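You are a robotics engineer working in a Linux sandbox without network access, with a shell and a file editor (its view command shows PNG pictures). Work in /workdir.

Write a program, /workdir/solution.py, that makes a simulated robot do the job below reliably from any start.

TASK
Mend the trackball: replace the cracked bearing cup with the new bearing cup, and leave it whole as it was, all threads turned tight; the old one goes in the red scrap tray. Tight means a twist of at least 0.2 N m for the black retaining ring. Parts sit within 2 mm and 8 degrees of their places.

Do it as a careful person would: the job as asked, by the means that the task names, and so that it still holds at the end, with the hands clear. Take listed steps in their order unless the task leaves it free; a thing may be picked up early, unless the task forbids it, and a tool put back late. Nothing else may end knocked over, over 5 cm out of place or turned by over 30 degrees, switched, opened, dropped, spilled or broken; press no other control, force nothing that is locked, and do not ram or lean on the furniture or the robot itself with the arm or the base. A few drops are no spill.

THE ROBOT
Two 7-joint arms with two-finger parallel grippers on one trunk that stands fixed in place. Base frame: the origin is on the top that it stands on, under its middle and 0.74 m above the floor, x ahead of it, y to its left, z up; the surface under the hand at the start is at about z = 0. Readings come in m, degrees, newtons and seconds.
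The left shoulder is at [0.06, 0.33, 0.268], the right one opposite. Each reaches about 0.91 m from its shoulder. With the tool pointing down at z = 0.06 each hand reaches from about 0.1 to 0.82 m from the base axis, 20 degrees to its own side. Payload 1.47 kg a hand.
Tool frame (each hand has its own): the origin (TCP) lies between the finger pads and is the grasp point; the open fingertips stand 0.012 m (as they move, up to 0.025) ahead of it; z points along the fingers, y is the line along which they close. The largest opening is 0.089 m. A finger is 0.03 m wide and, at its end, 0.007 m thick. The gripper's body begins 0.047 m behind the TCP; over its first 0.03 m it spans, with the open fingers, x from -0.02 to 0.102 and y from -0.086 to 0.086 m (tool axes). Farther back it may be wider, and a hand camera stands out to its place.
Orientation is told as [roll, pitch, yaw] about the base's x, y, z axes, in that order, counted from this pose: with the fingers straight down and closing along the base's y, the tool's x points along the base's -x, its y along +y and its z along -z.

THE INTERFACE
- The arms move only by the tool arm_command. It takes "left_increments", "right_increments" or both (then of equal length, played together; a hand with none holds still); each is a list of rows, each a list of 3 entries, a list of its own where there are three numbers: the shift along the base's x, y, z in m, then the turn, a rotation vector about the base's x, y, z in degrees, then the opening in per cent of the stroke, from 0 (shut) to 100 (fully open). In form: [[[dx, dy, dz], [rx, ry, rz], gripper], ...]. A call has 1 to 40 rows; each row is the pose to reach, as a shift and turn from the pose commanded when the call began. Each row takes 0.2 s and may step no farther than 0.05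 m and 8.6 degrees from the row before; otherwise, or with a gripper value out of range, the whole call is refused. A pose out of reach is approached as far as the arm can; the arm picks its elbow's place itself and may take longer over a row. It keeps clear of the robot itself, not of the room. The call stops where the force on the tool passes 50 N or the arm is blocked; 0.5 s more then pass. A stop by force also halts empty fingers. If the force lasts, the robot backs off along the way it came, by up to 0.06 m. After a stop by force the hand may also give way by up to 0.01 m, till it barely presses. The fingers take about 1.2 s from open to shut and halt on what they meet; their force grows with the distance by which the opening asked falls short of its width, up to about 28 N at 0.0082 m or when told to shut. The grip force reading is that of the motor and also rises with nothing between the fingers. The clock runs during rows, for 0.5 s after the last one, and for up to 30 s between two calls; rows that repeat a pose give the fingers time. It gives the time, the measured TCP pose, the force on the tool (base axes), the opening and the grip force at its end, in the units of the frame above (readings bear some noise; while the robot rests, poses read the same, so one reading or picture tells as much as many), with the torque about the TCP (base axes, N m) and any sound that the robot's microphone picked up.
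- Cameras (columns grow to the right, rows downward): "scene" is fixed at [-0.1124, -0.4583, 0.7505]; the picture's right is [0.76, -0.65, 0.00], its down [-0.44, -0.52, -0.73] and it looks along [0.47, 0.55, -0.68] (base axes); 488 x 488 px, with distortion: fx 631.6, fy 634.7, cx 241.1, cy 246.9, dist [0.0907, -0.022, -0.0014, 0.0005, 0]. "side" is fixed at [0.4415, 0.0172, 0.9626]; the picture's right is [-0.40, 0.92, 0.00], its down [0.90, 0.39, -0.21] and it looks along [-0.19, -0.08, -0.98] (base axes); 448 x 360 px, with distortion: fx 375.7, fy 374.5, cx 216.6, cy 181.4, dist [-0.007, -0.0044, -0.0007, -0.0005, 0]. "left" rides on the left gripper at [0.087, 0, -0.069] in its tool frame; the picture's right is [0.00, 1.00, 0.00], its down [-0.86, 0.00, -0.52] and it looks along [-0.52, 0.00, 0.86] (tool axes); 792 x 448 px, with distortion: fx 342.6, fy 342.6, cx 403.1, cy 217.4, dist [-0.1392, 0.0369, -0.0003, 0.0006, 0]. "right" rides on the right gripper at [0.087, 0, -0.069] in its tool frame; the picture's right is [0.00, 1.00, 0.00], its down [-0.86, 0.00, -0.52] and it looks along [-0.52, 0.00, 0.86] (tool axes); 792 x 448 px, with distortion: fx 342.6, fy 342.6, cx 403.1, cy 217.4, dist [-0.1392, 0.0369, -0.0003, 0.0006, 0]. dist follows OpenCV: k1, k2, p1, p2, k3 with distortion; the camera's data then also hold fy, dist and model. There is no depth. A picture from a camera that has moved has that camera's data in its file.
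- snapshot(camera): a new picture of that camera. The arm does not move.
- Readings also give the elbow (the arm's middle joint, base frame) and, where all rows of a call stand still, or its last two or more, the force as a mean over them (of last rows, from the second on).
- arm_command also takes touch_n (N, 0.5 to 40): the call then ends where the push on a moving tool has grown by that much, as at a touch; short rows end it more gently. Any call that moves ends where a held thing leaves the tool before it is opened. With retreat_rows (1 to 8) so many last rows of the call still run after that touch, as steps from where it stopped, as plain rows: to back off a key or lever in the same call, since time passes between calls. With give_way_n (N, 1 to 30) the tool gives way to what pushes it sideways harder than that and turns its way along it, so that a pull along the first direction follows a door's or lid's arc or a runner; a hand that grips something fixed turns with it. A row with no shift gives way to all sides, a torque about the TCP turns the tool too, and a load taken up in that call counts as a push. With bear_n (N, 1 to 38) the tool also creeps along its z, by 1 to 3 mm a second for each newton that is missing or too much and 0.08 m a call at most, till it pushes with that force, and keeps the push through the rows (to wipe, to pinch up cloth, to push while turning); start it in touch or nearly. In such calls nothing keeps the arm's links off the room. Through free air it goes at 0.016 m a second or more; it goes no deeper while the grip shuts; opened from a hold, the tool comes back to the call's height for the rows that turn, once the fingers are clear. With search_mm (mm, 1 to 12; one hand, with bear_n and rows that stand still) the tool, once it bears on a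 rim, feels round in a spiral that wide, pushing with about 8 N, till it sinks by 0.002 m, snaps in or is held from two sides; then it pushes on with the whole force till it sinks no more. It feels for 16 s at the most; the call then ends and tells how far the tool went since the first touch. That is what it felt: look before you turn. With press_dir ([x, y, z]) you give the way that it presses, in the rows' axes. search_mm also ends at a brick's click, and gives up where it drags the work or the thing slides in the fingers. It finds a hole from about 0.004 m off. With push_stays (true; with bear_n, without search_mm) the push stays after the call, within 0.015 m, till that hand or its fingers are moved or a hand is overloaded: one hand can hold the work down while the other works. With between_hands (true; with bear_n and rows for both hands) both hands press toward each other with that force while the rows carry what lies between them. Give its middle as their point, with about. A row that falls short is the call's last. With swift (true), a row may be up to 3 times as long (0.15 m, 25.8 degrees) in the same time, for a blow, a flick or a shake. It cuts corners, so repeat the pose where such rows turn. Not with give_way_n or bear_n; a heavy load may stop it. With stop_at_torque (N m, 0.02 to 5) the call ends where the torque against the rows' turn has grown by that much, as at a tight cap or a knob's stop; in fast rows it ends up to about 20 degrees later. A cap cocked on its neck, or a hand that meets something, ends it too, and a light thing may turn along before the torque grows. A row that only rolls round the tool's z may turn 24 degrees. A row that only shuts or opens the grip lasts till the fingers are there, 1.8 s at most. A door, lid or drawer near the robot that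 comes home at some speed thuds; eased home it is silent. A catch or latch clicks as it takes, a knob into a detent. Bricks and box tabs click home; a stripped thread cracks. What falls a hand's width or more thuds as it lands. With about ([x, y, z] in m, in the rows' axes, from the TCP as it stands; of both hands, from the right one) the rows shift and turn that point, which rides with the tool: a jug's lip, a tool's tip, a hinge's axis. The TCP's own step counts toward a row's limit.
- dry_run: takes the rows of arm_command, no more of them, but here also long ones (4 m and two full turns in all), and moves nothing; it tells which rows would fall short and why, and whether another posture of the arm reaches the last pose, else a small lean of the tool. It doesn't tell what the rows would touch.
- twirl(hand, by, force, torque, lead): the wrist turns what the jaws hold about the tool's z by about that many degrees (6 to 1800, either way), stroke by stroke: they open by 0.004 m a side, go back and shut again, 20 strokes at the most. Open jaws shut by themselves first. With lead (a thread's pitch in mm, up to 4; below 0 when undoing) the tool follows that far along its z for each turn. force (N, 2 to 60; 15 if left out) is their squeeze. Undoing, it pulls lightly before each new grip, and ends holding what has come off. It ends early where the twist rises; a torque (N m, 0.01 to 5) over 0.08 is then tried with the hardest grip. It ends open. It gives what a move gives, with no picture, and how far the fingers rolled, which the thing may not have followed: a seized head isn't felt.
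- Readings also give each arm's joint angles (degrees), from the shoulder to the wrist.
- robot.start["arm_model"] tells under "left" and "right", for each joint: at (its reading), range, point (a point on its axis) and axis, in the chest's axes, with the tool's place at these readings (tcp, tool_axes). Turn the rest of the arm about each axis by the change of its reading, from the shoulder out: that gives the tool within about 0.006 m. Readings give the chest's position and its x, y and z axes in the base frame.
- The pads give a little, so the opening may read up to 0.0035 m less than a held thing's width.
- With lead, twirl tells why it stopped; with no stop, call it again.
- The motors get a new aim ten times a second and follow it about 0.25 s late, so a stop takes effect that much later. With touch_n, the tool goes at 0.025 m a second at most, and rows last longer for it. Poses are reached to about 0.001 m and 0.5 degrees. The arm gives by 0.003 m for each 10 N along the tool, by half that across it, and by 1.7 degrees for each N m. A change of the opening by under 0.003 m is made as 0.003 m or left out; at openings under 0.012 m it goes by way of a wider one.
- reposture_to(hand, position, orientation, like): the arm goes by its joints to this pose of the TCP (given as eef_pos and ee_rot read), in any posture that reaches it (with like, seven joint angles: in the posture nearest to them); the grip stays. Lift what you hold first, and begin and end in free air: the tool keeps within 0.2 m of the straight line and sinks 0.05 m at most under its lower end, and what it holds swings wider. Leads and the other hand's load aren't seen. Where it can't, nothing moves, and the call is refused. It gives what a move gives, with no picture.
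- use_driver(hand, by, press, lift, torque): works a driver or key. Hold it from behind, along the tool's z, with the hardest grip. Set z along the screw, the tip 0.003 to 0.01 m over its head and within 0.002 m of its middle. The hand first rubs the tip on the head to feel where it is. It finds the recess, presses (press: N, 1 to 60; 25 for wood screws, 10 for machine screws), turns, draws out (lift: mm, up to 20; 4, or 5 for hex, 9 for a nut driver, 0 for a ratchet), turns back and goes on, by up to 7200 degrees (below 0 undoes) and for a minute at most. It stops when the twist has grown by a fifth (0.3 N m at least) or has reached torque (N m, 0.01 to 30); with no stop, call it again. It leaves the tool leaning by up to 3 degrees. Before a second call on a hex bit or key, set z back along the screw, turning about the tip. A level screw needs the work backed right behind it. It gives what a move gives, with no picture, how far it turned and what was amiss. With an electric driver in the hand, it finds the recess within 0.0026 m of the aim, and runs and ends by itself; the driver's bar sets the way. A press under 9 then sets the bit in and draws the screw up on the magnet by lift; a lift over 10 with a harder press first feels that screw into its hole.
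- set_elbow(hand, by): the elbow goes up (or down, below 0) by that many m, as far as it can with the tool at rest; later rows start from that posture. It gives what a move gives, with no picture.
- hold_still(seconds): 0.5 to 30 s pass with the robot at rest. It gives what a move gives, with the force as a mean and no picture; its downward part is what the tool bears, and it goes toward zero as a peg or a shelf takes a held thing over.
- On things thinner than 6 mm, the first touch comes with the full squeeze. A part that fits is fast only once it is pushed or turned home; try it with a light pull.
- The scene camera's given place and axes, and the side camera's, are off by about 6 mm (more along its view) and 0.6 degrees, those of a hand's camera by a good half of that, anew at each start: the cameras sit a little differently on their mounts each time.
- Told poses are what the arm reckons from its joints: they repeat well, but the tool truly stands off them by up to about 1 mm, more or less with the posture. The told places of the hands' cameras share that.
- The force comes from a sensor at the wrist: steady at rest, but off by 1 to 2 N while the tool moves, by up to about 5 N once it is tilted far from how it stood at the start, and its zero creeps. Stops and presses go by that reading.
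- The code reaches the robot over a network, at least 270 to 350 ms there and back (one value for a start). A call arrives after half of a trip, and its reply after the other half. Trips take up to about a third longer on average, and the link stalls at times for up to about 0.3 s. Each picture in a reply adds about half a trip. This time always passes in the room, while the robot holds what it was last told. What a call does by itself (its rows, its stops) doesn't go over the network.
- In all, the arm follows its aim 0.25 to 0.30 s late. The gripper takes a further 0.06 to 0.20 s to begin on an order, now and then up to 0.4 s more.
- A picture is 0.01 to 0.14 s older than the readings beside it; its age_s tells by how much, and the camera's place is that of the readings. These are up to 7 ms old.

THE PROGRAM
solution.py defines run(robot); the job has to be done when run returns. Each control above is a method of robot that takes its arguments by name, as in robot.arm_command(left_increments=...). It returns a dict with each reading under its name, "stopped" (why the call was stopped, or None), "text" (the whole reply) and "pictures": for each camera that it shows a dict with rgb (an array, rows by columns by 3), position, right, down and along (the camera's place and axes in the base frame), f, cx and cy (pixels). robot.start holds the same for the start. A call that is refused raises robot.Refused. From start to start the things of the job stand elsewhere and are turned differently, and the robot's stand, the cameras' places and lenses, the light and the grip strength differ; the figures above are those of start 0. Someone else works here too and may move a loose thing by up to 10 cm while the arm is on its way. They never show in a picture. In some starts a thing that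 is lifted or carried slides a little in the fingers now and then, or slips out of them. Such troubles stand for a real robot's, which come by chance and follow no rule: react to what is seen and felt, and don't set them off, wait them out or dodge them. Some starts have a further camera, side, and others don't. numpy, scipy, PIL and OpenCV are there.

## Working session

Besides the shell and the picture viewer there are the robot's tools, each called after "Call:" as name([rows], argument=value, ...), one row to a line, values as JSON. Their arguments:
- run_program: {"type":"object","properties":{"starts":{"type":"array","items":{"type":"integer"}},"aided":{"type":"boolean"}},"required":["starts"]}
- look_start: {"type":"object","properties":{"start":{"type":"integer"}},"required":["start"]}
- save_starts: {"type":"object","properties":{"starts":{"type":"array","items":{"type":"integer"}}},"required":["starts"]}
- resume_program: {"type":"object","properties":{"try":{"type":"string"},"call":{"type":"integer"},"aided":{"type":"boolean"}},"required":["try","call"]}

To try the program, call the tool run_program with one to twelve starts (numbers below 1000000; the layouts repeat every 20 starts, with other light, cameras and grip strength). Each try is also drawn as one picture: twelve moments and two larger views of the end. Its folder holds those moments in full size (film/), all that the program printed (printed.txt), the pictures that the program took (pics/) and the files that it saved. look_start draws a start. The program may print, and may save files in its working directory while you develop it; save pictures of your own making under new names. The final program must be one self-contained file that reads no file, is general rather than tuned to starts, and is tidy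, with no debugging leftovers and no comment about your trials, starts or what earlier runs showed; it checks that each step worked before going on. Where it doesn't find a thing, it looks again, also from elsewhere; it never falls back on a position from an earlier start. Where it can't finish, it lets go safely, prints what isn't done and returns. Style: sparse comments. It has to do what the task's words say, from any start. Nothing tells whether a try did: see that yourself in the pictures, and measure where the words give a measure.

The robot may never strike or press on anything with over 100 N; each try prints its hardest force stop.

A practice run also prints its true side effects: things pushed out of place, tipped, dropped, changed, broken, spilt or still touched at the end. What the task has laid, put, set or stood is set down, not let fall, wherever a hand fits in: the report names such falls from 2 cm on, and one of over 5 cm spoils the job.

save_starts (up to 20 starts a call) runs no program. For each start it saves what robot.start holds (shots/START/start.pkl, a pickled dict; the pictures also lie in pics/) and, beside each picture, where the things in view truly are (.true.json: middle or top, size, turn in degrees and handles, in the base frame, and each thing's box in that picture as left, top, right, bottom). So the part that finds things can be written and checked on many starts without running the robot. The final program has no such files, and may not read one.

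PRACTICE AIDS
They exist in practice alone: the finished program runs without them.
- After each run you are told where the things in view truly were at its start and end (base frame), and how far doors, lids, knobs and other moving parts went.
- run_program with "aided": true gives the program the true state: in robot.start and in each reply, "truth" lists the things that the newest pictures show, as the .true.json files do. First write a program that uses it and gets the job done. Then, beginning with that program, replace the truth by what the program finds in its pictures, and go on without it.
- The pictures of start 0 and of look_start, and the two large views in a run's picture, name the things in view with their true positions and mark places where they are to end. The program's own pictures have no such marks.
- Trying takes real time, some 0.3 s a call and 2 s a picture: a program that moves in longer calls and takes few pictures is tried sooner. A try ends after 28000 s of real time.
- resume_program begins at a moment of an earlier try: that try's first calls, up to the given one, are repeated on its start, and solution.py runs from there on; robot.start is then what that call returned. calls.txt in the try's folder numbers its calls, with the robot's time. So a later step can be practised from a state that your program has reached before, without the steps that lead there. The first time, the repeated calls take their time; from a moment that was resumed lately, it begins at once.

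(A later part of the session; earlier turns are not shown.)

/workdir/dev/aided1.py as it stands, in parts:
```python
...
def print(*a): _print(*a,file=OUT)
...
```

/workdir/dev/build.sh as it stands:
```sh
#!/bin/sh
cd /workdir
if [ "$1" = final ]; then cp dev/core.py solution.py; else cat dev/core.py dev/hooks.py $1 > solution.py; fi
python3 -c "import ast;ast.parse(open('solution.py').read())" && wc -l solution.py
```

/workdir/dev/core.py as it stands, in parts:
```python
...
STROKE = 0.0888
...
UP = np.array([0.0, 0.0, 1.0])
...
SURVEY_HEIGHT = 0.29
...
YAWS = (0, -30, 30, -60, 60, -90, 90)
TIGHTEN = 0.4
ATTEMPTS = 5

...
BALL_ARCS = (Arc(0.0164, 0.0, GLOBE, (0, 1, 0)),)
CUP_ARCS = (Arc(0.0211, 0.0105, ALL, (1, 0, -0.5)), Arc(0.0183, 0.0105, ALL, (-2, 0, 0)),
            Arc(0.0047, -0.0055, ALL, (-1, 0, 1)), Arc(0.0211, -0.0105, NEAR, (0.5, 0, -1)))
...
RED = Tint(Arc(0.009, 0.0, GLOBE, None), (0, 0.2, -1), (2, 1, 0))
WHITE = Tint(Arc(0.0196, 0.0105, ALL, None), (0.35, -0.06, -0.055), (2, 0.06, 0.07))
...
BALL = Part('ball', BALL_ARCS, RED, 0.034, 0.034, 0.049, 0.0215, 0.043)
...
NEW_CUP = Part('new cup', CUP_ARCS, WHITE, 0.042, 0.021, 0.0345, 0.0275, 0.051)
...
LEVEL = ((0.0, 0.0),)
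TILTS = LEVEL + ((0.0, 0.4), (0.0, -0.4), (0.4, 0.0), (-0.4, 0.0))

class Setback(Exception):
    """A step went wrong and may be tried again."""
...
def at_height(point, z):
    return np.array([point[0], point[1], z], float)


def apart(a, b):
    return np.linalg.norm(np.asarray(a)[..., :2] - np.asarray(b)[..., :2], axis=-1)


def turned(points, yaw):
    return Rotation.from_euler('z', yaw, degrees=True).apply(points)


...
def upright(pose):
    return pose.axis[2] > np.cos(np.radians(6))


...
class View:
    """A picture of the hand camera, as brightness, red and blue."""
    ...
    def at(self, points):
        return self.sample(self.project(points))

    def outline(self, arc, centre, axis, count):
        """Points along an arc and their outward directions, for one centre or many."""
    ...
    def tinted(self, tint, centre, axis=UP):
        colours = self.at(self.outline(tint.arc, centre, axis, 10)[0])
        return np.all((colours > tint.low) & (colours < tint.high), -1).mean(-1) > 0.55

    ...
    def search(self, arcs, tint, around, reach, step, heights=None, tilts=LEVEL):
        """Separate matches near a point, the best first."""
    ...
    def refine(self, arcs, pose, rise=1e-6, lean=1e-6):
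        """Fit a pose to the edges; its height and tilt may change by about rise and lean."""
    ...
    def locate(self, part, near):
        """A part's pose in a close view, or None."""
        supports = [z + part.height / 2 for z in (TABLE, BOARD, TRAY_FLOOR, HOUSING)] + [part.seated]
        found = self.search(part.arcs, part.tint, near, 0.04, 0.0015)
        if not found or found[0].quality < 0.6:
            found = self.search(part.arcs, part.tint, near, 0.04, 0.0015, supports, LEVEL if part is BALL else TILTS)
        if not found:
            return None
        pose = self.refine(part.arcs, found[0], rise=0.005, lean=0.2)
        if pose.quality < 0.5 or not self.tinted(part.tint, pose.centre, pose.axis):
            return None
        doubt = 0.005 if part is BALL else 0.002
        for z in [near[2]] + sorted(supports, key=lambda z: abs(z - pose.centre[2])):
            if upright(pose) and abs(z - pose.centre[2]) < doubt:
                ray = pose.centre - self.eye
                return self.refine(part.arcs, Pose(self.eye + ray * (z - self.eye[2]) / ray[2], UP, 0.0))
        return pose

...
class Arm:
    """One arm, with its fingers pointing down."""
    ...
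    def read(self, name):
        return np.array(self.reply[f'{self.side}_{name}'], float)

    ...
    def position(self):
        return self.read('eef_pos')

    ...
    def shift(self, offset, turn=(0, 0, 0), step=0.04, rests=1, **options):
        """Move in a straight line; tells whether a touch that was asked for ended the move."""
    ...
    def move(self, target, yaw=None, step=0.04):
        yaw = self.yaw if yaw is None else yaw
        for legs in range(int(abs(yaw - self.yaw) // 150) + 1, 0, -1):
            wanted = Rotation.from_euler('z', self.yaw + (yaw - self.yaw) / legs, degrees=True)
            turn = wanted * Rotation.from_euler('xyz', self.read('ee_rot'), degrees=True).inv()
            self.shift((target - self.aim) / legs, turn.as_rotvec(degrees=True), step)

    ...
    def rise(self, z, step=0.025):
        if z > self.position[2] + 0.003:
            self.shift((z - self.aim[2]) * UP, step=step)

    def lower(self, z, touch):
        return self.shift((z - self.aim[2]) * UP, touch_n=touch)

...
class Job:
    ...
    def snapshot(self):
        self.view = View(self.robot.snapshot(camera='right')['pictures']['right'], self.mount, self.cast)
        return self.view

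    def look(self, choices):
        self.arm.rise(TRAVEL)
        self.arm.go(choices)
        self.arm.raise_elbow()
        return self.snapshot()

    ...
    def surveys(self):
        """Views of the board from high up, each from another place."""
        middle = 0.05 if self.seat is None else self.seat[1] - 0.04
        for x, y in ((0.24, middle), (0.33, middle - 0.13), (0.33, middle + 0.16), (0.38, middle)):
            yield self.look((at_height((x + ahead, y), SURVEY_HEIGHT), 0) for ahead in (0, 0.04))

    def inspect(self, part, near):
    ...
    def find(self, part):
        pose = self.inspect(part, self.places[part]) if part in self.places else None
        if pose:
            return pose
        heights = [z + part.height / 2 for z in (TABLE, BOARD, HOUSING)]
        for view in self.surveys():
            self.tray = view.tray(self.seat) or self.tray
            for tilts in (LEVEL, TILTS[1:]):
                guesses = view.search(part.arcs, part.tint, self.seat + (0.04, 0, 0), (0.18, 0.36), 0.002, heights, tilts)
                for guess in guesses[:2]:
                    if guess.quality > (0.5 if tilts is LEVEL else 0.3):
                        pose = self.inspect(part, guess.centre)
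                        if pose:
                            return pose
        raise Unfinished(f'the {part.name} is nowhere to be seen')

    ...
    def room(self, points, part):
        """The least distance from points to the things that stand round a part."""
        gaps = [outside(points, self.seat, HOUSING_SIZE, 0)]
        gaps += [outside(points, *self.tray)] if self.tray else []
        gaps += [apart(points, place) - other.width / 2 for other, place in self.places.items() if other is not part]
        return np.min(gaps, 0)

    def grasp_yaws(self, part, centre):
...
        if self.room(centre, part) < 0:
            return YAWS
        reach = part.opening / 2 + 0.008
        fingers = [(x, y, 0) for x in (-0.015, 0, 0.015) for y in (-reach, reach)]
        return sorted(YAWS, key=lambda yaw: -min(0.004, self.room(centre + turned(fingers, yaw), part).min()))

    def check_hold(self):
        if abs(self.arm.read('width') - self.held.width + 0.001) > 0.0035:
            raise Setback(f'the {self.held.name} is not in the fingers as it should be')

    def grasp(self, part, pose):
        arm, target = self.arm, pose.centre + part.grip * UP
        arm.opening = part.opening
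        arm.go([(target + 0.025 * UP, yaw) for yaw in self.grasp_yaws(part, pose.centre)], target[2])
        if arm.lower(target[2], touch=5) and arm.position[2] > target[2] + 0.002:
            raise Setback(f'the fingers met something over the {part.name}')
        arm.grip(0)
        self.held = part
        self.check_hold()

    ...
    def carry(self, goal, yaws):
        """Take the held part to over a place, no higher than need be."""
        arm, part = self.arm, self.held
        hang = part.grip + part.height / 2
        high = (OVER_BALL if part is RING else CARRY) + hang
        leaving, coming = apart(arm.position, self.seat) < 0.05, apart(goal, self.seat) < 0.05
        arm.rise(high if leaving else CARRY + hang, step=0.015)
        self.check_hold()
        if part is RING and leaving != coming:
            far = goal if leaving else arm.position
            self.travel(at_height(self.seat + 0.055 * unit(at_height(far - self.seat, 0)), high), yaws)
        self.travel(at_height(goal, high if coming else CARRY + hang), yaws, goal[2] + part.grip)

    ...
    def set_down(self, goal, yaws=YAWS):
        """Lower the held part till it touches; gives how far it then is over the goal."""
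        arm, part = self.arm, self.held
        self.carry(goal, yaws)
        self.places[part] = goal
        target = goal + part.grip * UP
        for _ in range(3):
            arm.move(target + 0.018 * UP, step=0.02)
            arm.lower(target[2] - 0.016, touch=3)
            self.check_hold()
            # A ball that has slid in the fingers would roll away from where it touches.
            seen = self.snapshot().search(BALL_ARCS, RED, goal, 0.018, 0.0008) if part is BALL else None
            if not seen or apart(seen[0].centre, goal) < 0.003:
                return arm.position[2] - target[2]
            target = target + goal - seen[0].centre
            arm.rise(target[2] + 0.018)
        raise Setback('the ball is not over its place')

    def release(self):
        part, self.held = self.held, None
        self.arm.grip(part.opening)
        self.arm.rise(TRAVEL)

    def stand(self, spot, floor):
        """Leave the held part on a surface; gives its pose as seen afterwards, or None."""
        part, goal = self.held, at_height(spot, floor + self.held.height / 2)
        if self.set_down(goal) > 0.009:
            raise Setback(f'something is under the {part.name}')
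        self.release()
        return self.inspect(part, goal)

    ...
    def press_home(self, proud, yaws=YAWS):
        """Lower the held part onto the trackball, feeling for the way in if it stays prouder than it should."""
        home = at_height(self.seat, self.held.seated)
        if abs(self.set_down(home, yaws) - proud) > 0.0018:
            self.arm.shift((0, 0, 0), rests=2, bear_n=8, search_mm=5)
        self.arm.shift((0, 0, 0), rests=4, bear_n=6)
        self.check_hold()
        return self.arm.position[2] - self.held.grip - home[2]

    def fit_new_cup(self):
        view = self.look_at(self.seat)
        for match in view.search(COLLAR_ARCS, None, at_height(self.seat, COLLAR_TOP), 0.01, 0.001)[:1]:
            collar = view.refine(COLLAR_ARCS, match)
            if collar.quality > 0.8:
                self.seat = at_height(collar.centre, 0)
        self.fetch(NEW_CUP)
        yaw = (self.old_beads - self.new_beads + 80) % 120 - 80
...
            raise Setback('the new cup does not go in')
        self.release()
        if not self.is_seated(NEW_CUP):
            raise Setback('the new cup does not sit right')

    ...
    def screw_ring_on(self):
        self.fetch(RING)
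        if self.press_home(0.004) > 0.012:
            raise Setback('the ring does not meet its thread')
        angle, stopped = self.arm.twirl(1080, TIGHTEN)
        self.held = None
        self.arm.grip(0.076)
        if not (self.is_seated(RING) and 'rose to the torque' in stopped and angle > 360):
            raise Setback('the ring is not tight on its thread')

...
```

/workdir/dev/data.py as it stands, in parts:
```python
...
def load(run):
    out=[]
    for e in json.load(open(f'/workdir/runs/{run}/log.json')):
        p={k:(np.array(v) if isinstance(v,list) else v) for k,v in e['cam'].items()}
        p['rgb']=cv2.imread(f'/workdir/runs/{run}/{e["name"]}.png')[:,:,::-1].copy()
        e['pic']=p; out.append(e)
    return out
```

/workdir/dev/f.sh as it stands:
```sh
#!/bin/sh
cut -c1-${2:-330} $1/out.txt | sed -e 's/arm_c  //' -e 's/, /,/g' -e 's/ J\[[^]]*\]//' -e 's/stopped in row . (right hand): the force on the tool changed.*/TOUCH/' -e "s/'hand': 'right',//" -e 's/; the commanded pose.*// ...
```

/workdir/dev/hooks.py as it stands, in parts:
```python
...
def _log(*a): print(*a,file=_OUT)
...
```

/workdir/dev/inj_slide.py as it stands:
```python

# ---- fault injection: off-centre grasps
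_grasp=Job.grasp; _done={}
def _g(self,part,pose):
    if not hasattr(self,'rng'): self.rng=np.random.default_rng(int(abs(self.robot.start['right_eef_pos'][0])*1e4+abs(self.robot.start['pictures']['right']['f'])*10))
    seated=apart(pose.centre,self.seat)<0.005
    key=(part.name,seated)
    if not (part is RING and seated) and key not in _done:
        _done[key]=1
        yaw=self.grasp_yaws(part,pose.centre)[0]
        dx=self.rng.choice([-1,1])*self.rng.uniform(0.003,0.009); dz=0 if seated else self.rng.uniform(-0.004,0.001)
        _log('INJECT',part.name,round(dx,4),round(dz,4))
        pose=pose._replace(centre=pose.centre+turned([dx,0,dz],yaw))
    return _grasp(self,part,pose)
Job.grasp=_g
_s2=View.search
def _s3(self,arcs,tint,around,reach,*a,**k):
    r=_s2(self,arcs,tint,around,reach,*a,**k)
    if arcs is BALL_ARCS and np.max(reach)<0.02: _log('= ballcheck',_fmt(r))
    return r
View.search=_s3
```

View /workdir/v/b.png

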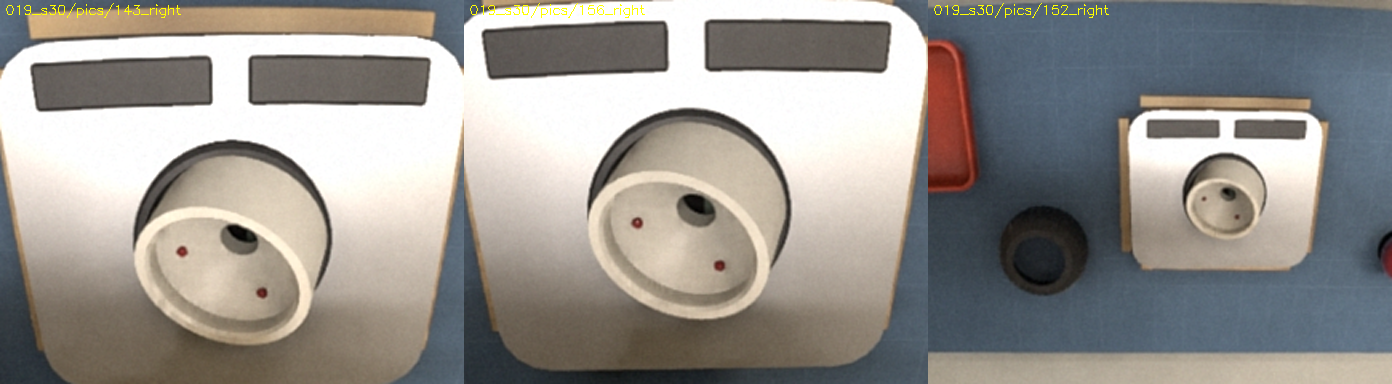

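```bash
cd /workdir; python3 - <<'EOF'
s=open('dev/core.py').read()
def rep(a,b,n=1):
    global s
    assert s.count(a)==n,(a,s.count(a))
    s=s.replace(a,b)
rep("ATTEMPTS = 5","ATTEMPTS = 8")
rep("TILTS = LEVEL + ((0.0, 0.4), (0.0, -0.4), (0.4, 0.0), (-0.4, 0.0))",
    "TILTS = LEVEL + tuple((0.4 * np.cos(a), 0.4 * np.sin(a)) for a in np.radians(range(0, 360, 45)))")
rep("for tilts in (LEVEL, TILTS[1:]):","for tilts in (LEVEL, TILTS[1::2]):")
rep("""        for x, y in ((0.24, middle), (0.33, middle - 0.13), (0.33, middle + 0.16), (0.38, middle)):
            yield self.look((at_height((x + ahead, y), SURVEY_HEIGHT), 0) for ahead in (0, 0.04))
""","""        for spot in ((0.24, middle), (0.33, middle - 0.13), (0.33, min(middle + 0.16, 0.22)), (0.38, middle)):
            yield self.look((at_height(place, SURVEY_HEIGHT), 0) for place in (spot, (0.30, 0.05)))
""")
rep("""                return None
            self.places[part] = near = pose.centre
""","""                return None
            if part is BALL and np.linalg.norm(pose.centre - at_height(self.seat, BALL.seated)) < 0.005:
                pose = pose._replace(centre=at_height(self.seat, BALL.seated))
            self.places[part] = near = pose.centre
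""")
rep('''    def grasp_yaws(self, part, centre):
        """Yaws to take a part by, those with room for the fingers first."""
        if self.room(centre, part) < 0:
            return YAWS
        reach = part.opening / 2 + 0.008
        fingers = [(x, y, 0) for x in (-0.015, 0, 0.015) for y in (-reach, reach)]
        return sorted(YAWS, key=lambda yaw: -min(0.004, self.room(centre + turned(fingers, yaw), part).min()))
''','''    def grasp_yaws(self, part, pose):
        """Yaws to take a part by, the best first: across its lean, with room for the fingers."""
        yaws = YAWS
        if not upright(pose):
            yaws = ((np.degrees(np.arctan2(pose.axis[1], pose.axis[0])) + 90) % 180 - 90,) + YAWS
        if self.room(pose.centre, part) < 0:
            return yaws
        reach = part.opening / 2 + 0.008
        fingers = [(x, y, 0) for x in (-0.015, 0, 0.015) for y in (-reach, reach)]
        return sorted(yaws, key=lambda yaw: -min(0.004, self.room(pose.centre + turned(fingers, yaw), part).min()))
''')
rep("self.grasp_yaws(part, pose.centre)]","self.grasp_yaws(part, pose)]")
rep('''        target = goal + part.grip * UP
        for _ in range(3):
            arm.move(target + 0.018 * UP, step=0.02)
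            arm.lower(target[2] - 0.016, touch=3)
            self.check_hold()
            # A ball that has slid in the fingers would roll away from where it touches.
            seen = self.snapshot().search(BALL_ARCS, RED, goal, 0.018, 0.0008) if part is BALL else None
            if not seen or apart(seen[0].centre, goal) < 0.003:
                return arm.position[2] - target[2]
            target = target + goal - seen[0].centre
            arm.rise(target[2] + 0.018)
        raise Setback('the ball is not over its place')
''','''        return self.touch_down(goal + part.grip * UP)

    def touch_down(self, target):
        self.arm.rise(target[2] + 0.018)
        self.arm.move(target + 0.018 * UP, step=0.02)
        self.arm.lower(target[2] - 0.016, touch=3)
        self.check_hold()
        return self.arm.position[2] - target[2]
''')
rep('''        arm, part = self.arm, self.held
        self.carry(goal, yaws)
        self.places[part] = goal
        return self.touch_down(goal + part.grip * UP)
''','''        self.carry(goal, yaws)
        self.places[self.held] = goal
        return self.touch_down(goal + self.held.grip * UP)
''')
rep('''        if self.set_down(goal) > 0.009:
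            raise Setback(f'something is under the {part.name}')
        self.release()
''','''        if self.set_down(goal) > 0.011:
            raise Setback(f'something is under the {part.name}')
        if part is BALL:
            self.centre_ball(goal)
        self.release()
''')
rep('''    def stand(self, spot, floor):
''','''    def centre_ball(self, goal):
        """A ball that has slid in the fingers would roll off its rest: move it over the middle."""
        for _ in range(3):
            seen = self.snapshot().search(BALL_ARCS, RED, goal + 0.002 * UP, 0.018, 0.0008)
            if not seen or apart(seen[0].centre, goal) < 0.0035:
                return
            self.touch_down(at_height(self.arm.position + goal - seen[0].centre, goal[2] + BALL.grip))

    def stand(self, spot, floor):
''')
rep('''        """Lower the held part onto the trackball, feeling for the way in if it stays prouder than it should."""
        home = at_height(self.seat, self.held.seated)
        if abs(self.set_down(home, yaws) - proud) > 0.0018:
            self.arm.shift((0, 0, 0), rests=2, bear_n=8, search_mm=5)
        self.arm.shift((0, 0, 0), rests=4, bear_n=6)
        self.check_hold()
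        return self.arm.position[2] - self.held.grip - home[2]
''','''        """Bring the held part down to so far over its place, feeling for the way in if it catches."""
        home = at_height(self.seat, self.held.seated)
        if self.set_down(home, yaws) > proud + 0.002:
            self.arm.shift((0, 0, 0), rests=2, bear_n=8, search_mm=3)
        self.arm.shift((0, 0, 0), rests=4, bear_n=6)
        self.check_hold()
        if abs(self.arm.position[2] - self.held.grip - home[2] - proud) > 0.002:
            raise Setback(f'the {self.held.name} does not go home')
''')
rep('''        if self.press_home(0.0, (yaw, yaw + 120)) > 0.008:
            raise Setback('the new cup does not go in')
''','''        self.press_home(0.0, (yaw, yaw + 120))
''')
rep('''        if self.press_home(0.004) > 0.012:
            raise Setback('the ring does not meet its thread')
''','''        self.press_home(THREAD_START)
''')
rep("TIGHTEN = 0.4\n","THREAD_START = 0.0038  # the ring on its thread, over its tight height\nTIGHTEN = 0.4\n")
open('dev/core.py','w').write(s)
EOF
sed -i 's/self.grasp_yaws(part,pose.centre)/self.grasp_yaws(part,pose)/' dev/inj_slide.py
cat > dev/t_loc.py <<'EOF'
import sys,json,cv2,numpy as np,time
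sys.path.insert(0,'/workdir/dev')
import core
from core import *
def pic(f):
    p=json.load(open(f[:-4]+'.json')); p={k:(np.array(v) if isinstance(v,list) else v) for k,v in p.items()}
    p['rgb']=cv2.imread(f)[:,:,::-1].copy(); return p
if __name__=='__main__':
    v0=View(pic('runs/019_start30/pics/007_right.png'),np.zeros(6),np.zeros(3)); cast=np.median(v0.colours,(0,1))*(0,1,1)
    m=np.array([-0.0021, 0.0003, 0.0027, -0.0029, 0.0066, 0.0004])
    for n in (143,148,156):
        v=View(pic(f'runs/019_start30/pics/{n}_right.png'),m,cast); t=time.time()
        near=np.array([0.245,0.2,0.0345])
        print(n,v.locate(NEW_CUP,near),time.time()-t)
        f=v.search(CUP_ARCS,WHITE,near,0.04,0.0015); print('  level',f[:2])
        f=v.search(CUP_ARCS,WHITE,near,0.04,0.0015,[0.0105,0.0205,0.0245,0.0405,0.0345],TILTS); print('  tilt',f[:2])
        p=v.refine(CUP_ARCS,f[0],0.005,0.2); print('  ',p,v.tinted(WHITE,p.centre,p.axis), np.round(np.nanmedian(v.at(v.outline(WHITE.arc,p.centre,p.axis,20)[0]),0),3))
EOF
python3 dev/t_loc.py
```

```text
143 Pose(centre=array([0.24518665, 0.20053384, 0.04219472]), axis=array([ 0.32479332, -0.28912273,  0.90050949]), quality=np.float64(0.7904761904761904)) 3.52821683883667
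  level [Pose(centre=array([0.247 , 0.202 , 0.0345]), axis=array([0., 0., 1.]), quality=np.float64(0.4764541685581207)), Pose(centre=array([0.2335, 0.1825, 0.0345]), axis=array([0., 0., 1.]), quality=np.float64(0.2542240023612976))]
  tilt [Pose(centre=array([0.2485, 0.2005, 0.0345]), axis=array([ 0.27536035, -0.27536035,  0.92106099]), quality=np.float64(0.8300584554672241)), Pose(centre=array([0.274 , 0.214 , 0.0205]), axis=array([-3.89418342e-01,  7.15349890e-17,  9.21060994e-01]), quality=np.float64(0.3195255398750305))]
   Pose(centre=array([0.24518665, 0.20053384, 0.04219472]), axis=array([ 0.32479332, -0.28912273,  0.90050949]), quality=np.float64(0.7904761904761904)) True [0.961 0.001 0.002]
148 Pose(centre=array([0.24527715, 0.20069646, 0.04211364]), axis=array([ 0.32501947, -0.28590585,  0.90145449]), quality=np.float64(0.7952380952380952)) 3.3026411533355713
  level [Pose(centre=array([0.247 , 0.202 , 0.0345]), axis=array([0., 0., 1.]), quality=np.float64(0.47650614380836487)), Pose(centre=array([0.2065, 0.193 , 0.0345]), axis=array([0., 0., 1.]), quality=np.float64(0.23533175885677338))]
  tilt [Pose(centre=array([0.2455, 0.2005, 0.0405]), axis=array([ 0.27536035, -0.27536035,  0.92106099]), quality=np.float64(0.8361997604370117)), Pose(centre=array([0.226 , 0.2095, 0.0205]), axis=array([-0.27536035,  0.27536035,  0.92106099]), quality=np.float64(0.3222716450691223))]
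   Pose(centre=array([0.24527715, 0.20069646, 0.04211364]), axis=array([ 0.32501947, -0.28590585,  0.90145449]), quality=np.float64(0.7952380952380952)) True [ 0.923  0.003 -0.   ]
156 Pose(centre=array([0.24494061, 0.20077266, 0.04248029]), axis=array([ 0.32662555, -0.28839717,  0.90007934]), quality=np.float64(0.7761904761904762)) 3.3657877445220947
  level [Pose(centre=array([0.2455, 0.2005, 0.0345]), axis=array([0., 0., 1.]), quality=np.float64(0.4172224998474121)), Pose(centre=array([0.232 , 0.184 , 0.0345]), axis=array([0., 0., 1.]), quality=np.float64(0.2578916847705841))]
  tilt [Pose(centre=array([0.2455, 0.2005, 0.0405]), axis=array([ 0.27536035, -0.27536035,  0.92106099]), quality=np.float64(0.9145569801330566)), Pose(centre=array([0.2725, 0.214 , 0.0205]), axis=array([-3.89418342e-01,  7.15349890e-17,  9.21060994e-01]), quality=np.float64(0.2666734755039215))]
   Pose(centre=array([0.24494061, 0.20077266, 0.04248029]), axis=array([ 0.32662555, -0.28839717,  0.90007934]), quality=np.float64(0.7761904761904762)) True [0.945 0.001 0.005]
```

```bash
cd /workdir; dev/build.sh dev/inj_slide.py; cat > dev/inj_drop.py <<'EOF'

# ---- fault injection: the held part is let go in mid-carry
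_shift=Arm.shift; _dropped={}; _JOB=[]
_ji=Job.__init__
def _jinit(self,robot): _ji(self,robot); _JOB.append(self); self.rng=np.random.default_rng(int(abs(robot.start['right_eef_pos'][0])*1e4+abs(robot.start['pictures']['right']['f'])*10))
Job.__init__=_jinit
def _sh(self,offset,turn=(0,0,0),step=0.04,rests=1,**o):
    job=_JOB[0]; part=job.held; offset=np.array(offset,float)
    if part and np.linalg.norm(offset[:2])>0.045 and part.name in DROP and _dropped.get(part.name,0)<1 and job.rng.random()<0.6:
        _dropped[part.name]=1
        f=job.rng.uniform(0.0,0.9); n=max(2,int(np.ceil(np.linalg.norm(offset)/step)),int(np.ceil(np.linalg.norm(turn)/8)))
        k0=int(f*n)
        rows=[[(offset*k/n).tolist(),(np.array(turn)*k/n).tolist(),0 if k<=k0 else 100*(part.width+0.012)/STROKE] for k in range(1,n+1)]
        _log('INJECT drop',part.name,k0,n)
        self.reply=self.robot.arm_command(right_increments=rows+rows[-1:]*2); self.aim=self.position
        return _shift(self,(0,0,0))
    return _shift(self,offset,turn,step,rests,**o)
Arm.shift=_sh
DROP=('retaining ring','new cup','cracked cup')
EOF
```

```text
837 solution.py
```

Call:
run_program(starts=[27,30,48,49,51,52], aided=true)

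```text
start 27: the program ran to its end; ended at 413 s after 218 calls; force stops 0; side effects: none; picture: runs/020_start27/film.png
truly, at the start (base frame, m): new bearing cup middle [0.314, -0.121, 0.021], turned 137.0 degrees; red ball middle [0.245, 0.0, 0.049], turned -90.0 degrees; black retaining ring middle [0.245, 0.0, 0.043], turned -90.0 degrees; scrap tray top [0.2, -0.205, 0.014], turned -90.0 degrees; leaflet middle [0.517, -0.035, 0.133], turned -84.0 degrees; trackball housing middle [0.245, 0.0, 0.024], turned -90.0 degrees; blue kit board middle [0.255, 0.0, 0.009], turned -90.0 degrees; red scrap tray middle [0.2, -0.205, 0.019], turned -90.0 degrees
truly, at the end (base frame, m): new bearing cup middle [0.245, 0.0, 0.035], turned 148.0 degrees; red ball middle [0.245, 0.0, 0.049], turned -89.0 degrees; black retaining ring middle [0.245, 0.0, 0.043], turned -96.0 degrees; cracked bearing cup middle [0.216, -0.182, 0.025], turned -90.0 degrees; scrap tray top [0.2, -0.205, 0.014], turned -90.0 degrees; trackball housing middle [0.245, 0.0, 0.024], turned -91.0 degrees; blue kit board middle [0.255, 0.0, 0.009], turned -90.0 degrees; leaflet middle [0.517, -0.035, 0.133], turned -84.0 degrees; red scrap tray middle [0.2, -0.205, 0.019], turned -90.0 degrees
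! the new cup does not go home
! the retaining ring does not go home
The trackball is mended.

start 30: the program ran to its end; ended at 349 s after 200 calls; force stops 0; side effects: none; picture: runs/020_start30/film.png
truly, at the start (base frame, m): new bearing cup middle [0.321, -0.019, 0.021], turned -53.0 degrees; red ball middle [0.245, 0.2, 0.049], turned -90.0 degrees; black retaining ring middle [0.245, 0.2, 0.043], turned -90.0 degrees; scrap tray top [0.2, -0.005, 0.014], turned -90.0 degrees; leaflet middle [0.54, 0.223, 0.133], turned -91.0 degrees; red scrap tray middle [0.2, -0.005, 0.019], turned -90.0 degrees; trackball housing middle [0.245, 0.2, 0.024], turned -90.0 degrees; blue kit board middle [0.255, 0.2, 0.009], turned -90.0 degrees
truly, at the end (base frame, m): new bearing cup middle [0.245, 0.2, 0.035], turned -90.0 degrees; red ball middle [0.245, 0.2, 0.049], turned -83.0 degrees; black retaining ring middle [0.245, 0.2, 0.043], turned -98.0 degrees; cracked bearing cup middle [0.198, -0.006, 0.025], turned -89.0 degrees; scrap tray top [0.2, -0.005, 0.014], turned -90.0 degrees; red scrap tray middle [0.2, -0.005, 0.019], turned -90.0 degrees; trackball housing middle [0.245, 0.2, 0.024], turned -91.0 degrees; blue kit board middle [0.255, 0.2, 0.009], turned -90.0 degrees; leaflet middle [0.54, 0.223, 0.133], turned -91.0 degrees
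! the new cup does not go home
The trackball is mended.

start 48: the program ran to its end; ended at 386 s after 205 calls; force stops 0; side effects: none; picture: runs/020_start48/film.png
truly, at the start (base frame, m): new bearing cup middle [0.308, -0.086, 0.021], turned -21.0 degrees; red ball middle [0.245, 0.1, 0.049], turned -90.0 degrees; black retaining ring middle [0.245, 0.1, 0.043], turned -90.0 degrees; scrap tray top [0.194, -0.05, 0.014], turned -62.0 degrees; leaflet middle [0.529, 0.054, 0.133], turned -87.0 degrees; red scrap tray middle [0.194, -0.05, 0.019], turned -62.0 degrees; trackball housing middle [0.245, 0.1, 0.024], turned -90.0 degrees; blue kit board middle [0.255, 0.1, 0.009], turned -90.0 degrees
truly, at the end (base frame, m): new bearing cup middle [0.244, 0.1, 0.035], turned -91.0 degrees; red ball middle [0.244, 0.1, 0.049], turned -108.0 degrees; black retaining ring middle [0.245, 0.1, 0.043], turned -92.0 degrees; cracked bearing cup middle [0.192, -0.052, 0.025], turned -90.0 degrees; scrap tray top [0.194, -0.05, 0.014], turned -62.0 degrees; trackball housing middle [0.245, 0.1, 0.024], turned -91.0 degrees; red scrap tray middle [0.194, -0.05, 0.019], turned -62.0 degrees; blue kit board middle [0.255, 0.1, 0.009], turned -90.0 degrees; leaflet middle [0.529, 0.054, 0.133], turned -87.0 degrees
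! the new cup does not sit right
The trackball is mended.

start 49: the program ran to its end; ended at 362 s after 190 calls; force stops 0; side effects: none; picture: runs/020_start49/film.png
truly, at the start (base frame, m): new bearing cup middle [0.385, -0.058, 0.021], turned -106.0 degrees; red ball middle [0.295, 0.05, 0.049], turned -90.0 degrees; black retaining ring middle [0.295, 0.05, 0.043], turned -90.0 degrees; scrap tray top [0.25, -0.082, 0.014], turned -167.0 degrees; leaflet middle [0.598, 0.07, 0.133], turned -91.0 degrees; trackball housing middle [0.295, 0.05, 0.024], turned -90.0 degrees; blue kit board middle [0.305, 0.05, 0.009], turned -90.0 degrees; red scrap tray middle [0.25, -0.082, 0.019], turned -167.0 degrees
truly, at the end (base frame, m): new bearing cup middle [0.295, 0.05, 0.035], turned -87.0 degrees; red ball middle [0.295, 0.05, 0.049], turned -89.0 degrees; black retaining ring middle [0.295, 0.05, 0.043], turned -110.0 degrees; cracked bearing cup middle [0.259, -0.083, 0.025], turned -90.0 degrees; scrap tray top [0.25, -0.082, 0.014], turned -167.0 degrees; trackball housing middle [0.295, 0.05, 0.024], turned -90.0 degrees; blue kit board middle [0.305, 0.05, 0.009], turned -90.0 degrees; red scrap tray middle [0.25, -0.082, 0.019], turned -167.0 degrees; leaflet middle [0.598, 0.07, 0.133], turned -91.0 degrees
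! the retaining ring does not go home
The trackball is mended.

start 51: the program ran to its end; ended at 438 s after 231 calls; force stops 0; side effects: none; picture: runs/020_start51/film.png
truly, at the start (base frame, m): new bearing cup middle [0.29, -0.025, 0.021], turned -117.0 degrees; red ball middle [0.245, 0.15, 0.049], turned -90.0 degrees; black retaining ring middle [0.245, 0.15, 0.043], turned -90.0 degrees; scrap tray top [0.2, -0.055, 0.014], turned -90.0 degrees; leaflet middle [0.527, 0.152, 0.133], turned -79.0 degrees; trackball housing middle [0.245, 0.15, 0.024], turned -90.0 degrees; red scrap tray middle [0.2, -0.055, 0.019], turned -90.0 degrees; blue kit board middle [0.255, 0.15, 0.009], turned -90.0 degrees
truly, at the end (base frame, m): new bearing cup middle [0.244, 0.15, 0.035], turned -88.0 degrees; red ball middle [0.244, 0.15, 0.049], turned -90.0 degrees; black retaining ring middle [0.245, 0.15, 0.043], turned -66.0 degrees; cracked bearing cup middle [0.206, -0.056, 0.025], turned -89.0 degrees; scrap tray top [0.2, -0.055, 0.014], turned -90.0 degrees; red scrap tray middle [0.2, -0.055, 0.019], turned -90.0 degrees; trackball housing middle [0.245, 0.15, 0.024], turned -91.0 degrees; blue kit board middle [0.255, 0.15, 0.009], turned -90.0 degrees; leaflet middle [0.527, 0.152, 0.133], turned -79.0 degrees
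! the new cup does not go home
! the retaining ring does not go home
The trackball is mended.

start 52: the program ran to its end; ended at 397 s after 221 calls; force stops 0; side effects: none; picture: runs/020_start52/film.png
truly, at the start (base frame, m): new bearing cup middle [0.357, 0.034, 0.021], turned 155.0 degrees; red ball middle [0.245, 0.1, 0.049], turned -90.0 degrees; black retaining ring middle [0.245, 0.1, 0.043], turned -90.0 degrees; scrap tray top [0.235, -0.1, 0.014], turned -63.0 degrees; leaflet middle [0.516, 0.083, 0.133], turned -87.0 degrees; red scrap tray middle [0.235, -0.1, 0.019], turned -63.0 degrees; trackball housing middle [0.245, 0.1, 0.024], turned -90.0 degrees; blue kit board middle [0.255, 0.1, 0.009], turned -90.0 degrees
truly, at the end (base frame, m): new bearing cup middle [0.245, 0.1, 0.035], turned 153.0 degrees; red ball middle [0.245, 0.1, 0.049], turned -96.0 degrees; black retaining ring middle [0.245, 0.1, 0.043], turned -100.0 degrees; cracked bearing cup middle [0.239, -0.1, 0.025], turned -89.0 degrees; scrap tray top [0.235, -0.1, 0.014], turned -63.0 degrees; trackball housing middle [0.245, 0.1, 0.024], turned -91.0 degrees; red scrap tray middle [0.235, -0.1, 0.019], turned -63.0 degrees; blue kit board middle [0.255, 0.1, 0.009], turned -90.0 degrees; leaflet middle [0.516, 0.083, 0.133], turned -87.0 degrees; second keyboard half middle [0.198, 0.737, 0.021], turned -90.0 degrees
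! the new cup does not go home
! the retaining ring does not go home
The trackball is mended.
```

```bash
cd /workdir; for s in 30 48 49 51; do echo == $s; dev/f.sh runs/020_start$s 400 | sed -n '/take_ball_out/,$p' | grep -E "INJECT|search_mm|bear_n|= set_down|twirl|!!!|ballcheck|SNAP.*(new|ball|ring)=|locate (new|ret)" | cut -c1-230; done; dev/build.sh dev/inj_drop.py
```

```text
== 30
INJECT ball 0.0034 0
= set_down -> 0.0018
  #68 SNAP ball=([0.282,0.326,0.031],-89.0,1)
= ballcheck [Pose([0.2836,0.3257,0.031] tilt [0.0,0.0] q 0.93)]
  #73 SNAP ball=([0.285,0.325,0.029],-87.0,17)
INJECT cracked cup 0.0034 0
= set_down -> -6.939e-18
= locate new cup -> Pose([0.3213,-0.0186,0.0205] tilt [-0.0,0.0] q 0.84)
INJECT new cup 0.0062 -0.0036
= set_down -> 0.0091
  #116 arm_c {'bear_n': 8,'search_mm': 3} t199.6 p[0.2496,0.1964,0.0662] r[0.3,0.4,-38.1] F[0.2,-0.3,1.2] w0.0412 g25.3 the right tool went since the first touch: [0.004,-0.004,-0.0052] stopped in row 3 (right hand): it sank and b
  #117 arm_c {'bear_n': 6} t201.4 p[0.2497,0.1964,0.066] r[0.3,0.4,-38.0] F[-0.5,-3.6,6.5] w0.0412 g25.8
!!! Setback the new cup does not go home
= set_down -> -0.0001
  #127 SNAP new=([0.323,0.032,0.021],-45.0,0)
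= locate new cup -> Pose([0.3232,0.0324,0.0205] tilt [-0.0,-0.0] q 0.83)
= locate new cup -> Pose([0.3231,0.0325,0.0205] tilt [-0.0,-0.0] q 0.84)
= locate new cup -> Pose([0.3234,0.0323,0.0205] tilt [-0.0,0.0] q 0.86)
= set_down -> 0.0001
  #147 arm_c {'bear_n': 6} t239.9 p[0.2454,0.2005,0.062] r[-0.1,-0.1,-74.9] F[-0.7,-2.4,6.0] w0.0403 g27.1
  #152 SNAP new=([0.245,0.201,0.035],-90.0,0)
= locate new cup -> Pose([0.2456,0.2008,0.0345] tilt [-0.0,0.0] q 0.74)
INJECT ball 0.0077 -0.0001
= set_down -> 0.0054
  #169 SNAP new=([0.245,0.2,0.035],-89.0,0) ball=([0.245,0.2,0.049],-84.0,57)
= locate retaining ring -> Pose([0.2875,0.0871,0.023] tilt [0.0,-0.0] q 0.94)
INJECT retaining ring -0.0031 -0.0025
= set_down -> 0.0044
  #184 arm_c {'bear_n': 6} t287.1 p[0.2451,0.201,0.0585] r[0.2,-0.4,0.0] F[-0.7,-3.1,6.4] w0.0583 g27.3
  #185 twirl {'by': 1080,'force': 30,'torque': 0.4,'lead': np.float64(2.0)} t327.3 p[0.2447,0.2,0.0544] r[0.3,0.3,-153.9] F[-0.1,-0.3,0.3] w0.0724 g0.1 fingers rolled: 547.0 strokes: 5 stopped: the twist at the wrist rose to the t
  #191 SNAP new=([0.245,0.2,0.035],-90.0,0) ball=([0.245,0.2,0.049],-83.0,58) ring=([0.245,0.2,0.043],-98.0,0) house=([0.245,0.2,0.024],-91.0,0)
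= locate retaining ring -> Pose([0.2453,0.2006,0.043] tilt [-0.0,0.0] q 0.76)
== 48
INJECT ball 0.0042 0
= set_down -> 0.0027
  #66 SNAP ball=([0.281,0.224,0.031],-89.0,1) old=([0.245,0.099,0.035],-89.0,0)
= ballcheck [Pose([0.2828,0.2235,0.031] tilt [0.0,0.0] q 0.88)]
  #71 SNAP ball=([0.285,0.225,0.029],-93.0,21)
INJECT cracked cup 0.0032 0
= set_down -> -0.0003
= locate new cup -> Pose([0.3079,-0.0863,0.0205] tilt [-0.0,0.0] q 0.87)
INJECT new cup -0.0053 -0.0023
= set_down -> 0.0105
  #110 arm_c {'bear_n': 8,'search_mm': 3} t200.8 p[0.2419,0.1064,0.0656] r[0.4,0.2,-68.4] F[0.5,0.6,-0.2] w0.0406 g24.9 the right tool went since the first touch: [-0.0023,0.0051,-0.0053] stopped in row 3 (right hand): it sank and
  #111 arm_c {'bear_n': 6} t202.7 p[0.2416,0.1071,0.0637] r[0.4,0.3,-68.4] F[-0.7,-0.3,4.5] w0.0406 g25.5
  #117 SNAP new=([0.244,0.101,0.04],-86.0,18)
= locate new cup -> Pose([0.2442,0.1005,0.0403] tilt [-8.0,15.0] q 0.78)
!!! Setback the new cup does not sit right
= locate new cup -> Pose([0.244,0.1004,0.0406] tilt [-8.0,15.0] q 0.78)
INJECT new cup -0.0076 0
= set_down -> 0.0054
  #138 SNAP new=([0.281,0.295,0.021],-23.0,0)
= locate new cup -> Pose([0.2807,0.294,0.0205] tilt [-0.0,0.0] q 0.87)
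= locate new cup -> Pose([0.2805,0.2941,0.0205] tilt [-0.0,0.0] q 0.88)
= set_down -> 0.0002
  #151 arm_c {'bear_n': 6} t261.7 p[0.2444,0.1,0.0621] r[-0.1,0.0,-67.2] F[-0.3,-2.4,5.2] w0.0416 g27.0
  #156 SNAP new=([0.244,0.1,0.035],-89.0,0)
= locate new cup -> Pose([0.2441,0.0996,0.0345] tilt [-0.0,0.0] q 0.80)
INJECT ball -0.0041 -0.0021
= set_down -> 0.0006
  #173 SNAP new=([0.246,0.1,0.035],-89.0,0) ball=([0.246,0.1,0.049],-94.0,10)
= locate retaining ring -> Pose([0.2834,-0.0146,0.023] tilt [0.0,-0.0] q 0.86)
INJECT retaining ring 0.0072 0.0
= set_down -> 0.0148
  #189 arm_c {'bear_n': 8,'search_mm': 3} t324.5 p[0.2499,0.0993,0.0585] r[-0.1,0.4,-0.2] F[0.6,1.5,0.4] w0.0582 g27.1 the right tool went since the first touch: [0.0045,-0.0007,-0.0047] stopped in row 3 (right hand): it sank and 
  #190 arm_c {'bear_n': 6} t326.4 p[0.2499,0.0994,0.0585] r[-0.2,0.4,-0.2] F[-0.3,-1.5,5.7] w0.0582 g27.3
  #191 twirl {'by': 1080,'force': 30,'torque': 0.4,'lead': np.float64(2.0)} t367.1 p[0.2454,0.0997,0.0565] r[-1.3,-0.3,-136.9] F[0.6,-0.3,0.2] w0.073 g0.1 fingers rolled: 538.0 strokes: 5 stopped: the twist at the wrist rose to th
  #196 SNAP new=([0.244,0.1,0.035],-91.0,0) ball=([0.244,0.1,0.049],-108.0,30) ring=([0.245,0.1,0.043],-92.0,0) house=([0.245,0.1,0.024],-91.0,0)
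= locate retaining ring -> Pose([0.2448,0.0993,0.043] tilt [-0.0,0.0] q 0.75)
== 49
INJECT ball 0.0033 0
= set_down -> 0.0021
  #64 SNAP ball=([0.332,0.175,0.031],-90.0,0)
= ballcheck [Pose([0.3342,0.1741,0.031] tilt [0.0,0.0] q 0.91)]
  #69 SNAP ball=([0.335,0.175,0.029],-93.0,28)
INJECT cracked cup -0.0081 0
= set_down -> 0.0002
= locate new cup -> Pose([0.3852,-0.0587,0.0205] tilt [-0.0,0.0] q 0.88)
INJECT new cup 0.0036 -0.0034
= set_down -> 0.0102
  #108 arm_c {'bear_n': 8,'search_mm': 3} t193.3 p[0.2971,0.0503,0.0613] r[0.0,-0.6,15.8] F[0.6,-0.1,0.5] w0.0404 g26.0 the right tool went since the first touch: [0.0,0.0001,-0.0085] stopped in row 3 (right hand): it sank and bea
  #109 arm_c {'bear_n': 6} t195.2 p[0.2971,0.0505,0.0613] r[0.0,-0.5,15.9] F[-0.9,-2.3,5.1] w0.0404 g26.1
  #114 SNAP new=([0.294,0.05,0.035],-89.0,0) house=([0.294,0.05,0.024],-90.0,0)
= locate new cup -> Pose([0.2941,0.0494,0.0345] tilt [-0.0,0.0] q 0.79)
INJECT ball 0.0081 -0.0032
= set_down -> 0.0027
  #131 SNAP new=([0.295,0.05,0.035],-89.0,0) ball=([0.295,0.05,0.049],-91.0,55)
= locate retaining ring -> Pose([0.2715,0.205,0.023] tilt [0.0,-0.0] q 0.87)
INJECT retaining ring -0.0066 -0.0034
= set_down -> 0.0112
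  #146 arm_c {'bear_n': 8,'search_mm': 3} t253.6 p[0.2896,0.0491,0.0553] r[0.6,-0.8,-0.7] F[0.3,-0.3,0.0] w0.0584 g25.8 the right tool went since the first touch: [-0.0055,-0.0012,-0.0062] stopped in row 3 (right hand): it sank an
  #147 arm_c {'bear_n': 6} t255.5 p[0.2896,0.0492,0.0553] r[0.6,-0.8,-0.7] F[-1.1,-2.5,5.0] w0.0584 g25.3
!!! Setback the retaining ring does not go home
= set_down -> -0.0044
  #159 SNAP new=([0.296,0.05,0.041],-88.0,6) ball=([0.297,0.051,0.056],-90.0,43) ring=([0.276,0.206,0.023],87.0,0) house=([0.295,0.049,0.03],-90.0,6)
= locate retaining ring -> Pose([0.2769,0.205,0.023] tilt [0.0,0.0] q 0.81)
= locate retaining ring -> Pose([0.277,0.2048,0.023] tilt [0.0,-0.0] q 0.88)
= set_down -> 0.013
  #174 arm_c {'bear_n': 8,'search_mm': 3} t300.2 p[0.2958,0.0494,0.0585] r[-0.7,0.1,1.0] F[0.2,-0.5,0.2] w0.058 g25.4 the right tool went since the first touch: [0.0008,-0.0002,-0.0013] stopped in row 3 (right hand): it sank and b
  #175 arm_c {'bear_n': 6} t302.0 p[0.296,0.0499,0.0583] r[-0.5,0.0,0.9] F[0.2,-1.7,4.0] w0.058 g25.8
  #176 twirl {'by': 1080,'force': 30,'torque': 0.4,'lead': np.float64(2.0)} t342.2 p[0.2953,0.0496,0.0551] r[0.3,-1.0,-143.8] F[-0.3,-0.2,-0.5] w0.0724 g0.0 fingers rolled: 538.0 strokes: 5 stopped: the twist at the wrist rose to 
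  #181 SNAP new=([0.295,0.05,0.035],-87.0,0) ball=([0.295,0.05,0.049],-89.0,41) ring=([0.295,0.05,0.043],-110.0,0) house=([0.295,0.05,0.024],-90.0,0)
= locate retaining ring -> Pose([0.2954,0.0493,0.043] tilt [-0.0,0.0] q 0.83)
== 51
INJECT ball -0.0074 0
= set_down -> 0.0035
  #63 SNAP ball=([0.292,0.275,0.032],-89.0,1)
= ballcheck [Pose([0.2893,0.2796,0.031] tilt [0.0,0.0] q 0.57)]
  #67 SNAP ball=([0.289,0.271,0.032],-89.0,1)
= ballcheck [Pose([0.2925,0.2716,0.031] tilt [0.0,0.0] q 0.62)]
  #71 SNAP ball=([0.282,0.275,0.031],-89.0,1)
= ballcheck [Pose([0.2805,0.2796,0.031] tilt [0.0,0.0] q 0.60)]
  #79 SNAP ball=([0.285,0.275,0.029],-94.0,9)
INJECT cracked cup -0.0053 0
= set_down -> -0.0001
= locate new cup -> Pose([0.2906,-0.0246,0.0205] tilt [-0.0,0.0] q 0.86)
INJECT new cup 0.0048 -0.003
= set_down -> 0.0096
  #119 arm_c {'bear_n': 8,'search_mm': 3} t223.0 p[0.2484,0.1523,0.0658] r[0.0,-0.2,30.0] F[3.8,-5.1,9.9] w0.0412 g25.4 the right tool went since the first touch: [0.0025,0.0011,-0.0046]
  #120 arm_c {'bear_n': 6} t224.8 p[0.2484,0.1523,0.0658] r[-0.1,-0.4,29.7] F[3.8,-3.5,6.3] w0.0412 g26.1
!!! Setback the new cup does not go home
= set_down -> 0.0016
  #131 SNAP new=([0.319,0.326,0.021],-106.0,0)
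= locate new cup -> Pose([0.3189,0.3267,0.0205] tilt [-0.0,0.0] q 0.90)
= locate new cup -> Pose([0.3189,0.3266,0.0205] tilt [-0.0,0.0] q 0.87)
= locate new cup -> Pose([0.319,0.3264,0.0205] tilt [-0.0,-0.0] q 0.85)
= set_down -> 0.0111
  #150 arm_c {'bear_n': 8,'search_mm': 3} t273.9 p[0.2465,0.1485,0.0619] r[1.8,0.3,16.0] F[0.0,-0.2,1.0] w0.0403 g27.0 the right tool went since the first touch: [0.0014,-0.002,-0.0001] stopped in row 3 (right hand): it sank and b
  #151 arm_c {'bear_n': 6} t275.8 p[0.2466,0.1489,0.0618] r[1.6,0.2,15.9] F[-1.4,-2.4,6.3] w0.0403 g27.9
  #156 SNAP new=([0.246,0.149,0.035],-89.0,0) house=([0.245,0.149,0.024],-90.0,0)
= locate new cup -> Pose([0.2461,0.1492,0.0345] tilt [-0.0,0.0] q 0.72)
INJECT ball 0.008 -0.0001
= set_down -> 0.0067
  #173 SNAP new=([0.245,0.15,0.035],-89.0,0) ball=([0.245,0.15,0.049],-100.0,28)
= locate retaining ring -> Pose([0.3163,0.0418,0.023] tilt [-0.0,-0.0] q 0.91)
INJECT retaining ring 0.0068 -0.0014
= set_down -> 0.0129
  #188 arm_c {'bear_n': 8,'search_mm': 3} t339.6 p[0.2502,0.1496,0.0576] r[-0.4,0.8,-0.5] F[0.6,-1.7,7.9] w0.0585 g26.6 the right tool went since the first touch: [0.0045,-0.0012,-0.0048]
  #189 arm_c {'bear_n': 6} t341.4 p[0.2502,0.1496,0.0576] r[-0.4,0.8,-0.5] F[0.9,-0.7,5.7] w0.0585 g26.5
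!!! Setback the retaining ring does not go home
= set_down -> -0.0009
  #201 SNAP new=([0.244,0.15,0.035],-88.0,0) ball=([0.244,0.15,0.049],-90.0,51) ring=([0.309,0.042,0.023],86.0,0) house=([0.245,0.15,0.024],-90.0,0)
= locate retaining ring -> Pose([0.3098,0.0423,0.023] tilt [-0.0,-0.0] q 0.94)
= locate retaining ring -> Pose([0.3097,0.0422,0.023] tilt [-0.0,-0.0] q 0.94)
= set_down -> 0.0042
  #216 arm_c {'bear_n': 6} t377.5 p[0.2452,0.1501,0.0602] r[-0.1,-0.1,-0.3] F[-0.9,-2.2,4.7] w0.058 g27.2
  #217 twirl {'by': 1080,'force': 30,'torque': 0.4,'lead': np.float64(2.0)} t419.1 p[0.2445,0.15,0.0578] r[0.2,-0.1,-141.1] F[-0.1,0.1,-0.2] w0.0728 g0.1 fingers rolled: 542.0 strokes: 5 stopped: the twist at the wrist rose to the
  #222 SNAP ring=([0.245,0.15,0.043],-66.0,0) house=([0.245,0.15,0.024],-91.0,0)
= locate retaining ring -> Pose([0.2455,0.1501,0.043] tilt [-0.0,-0.0] q 0.74)
835 solution.py
```

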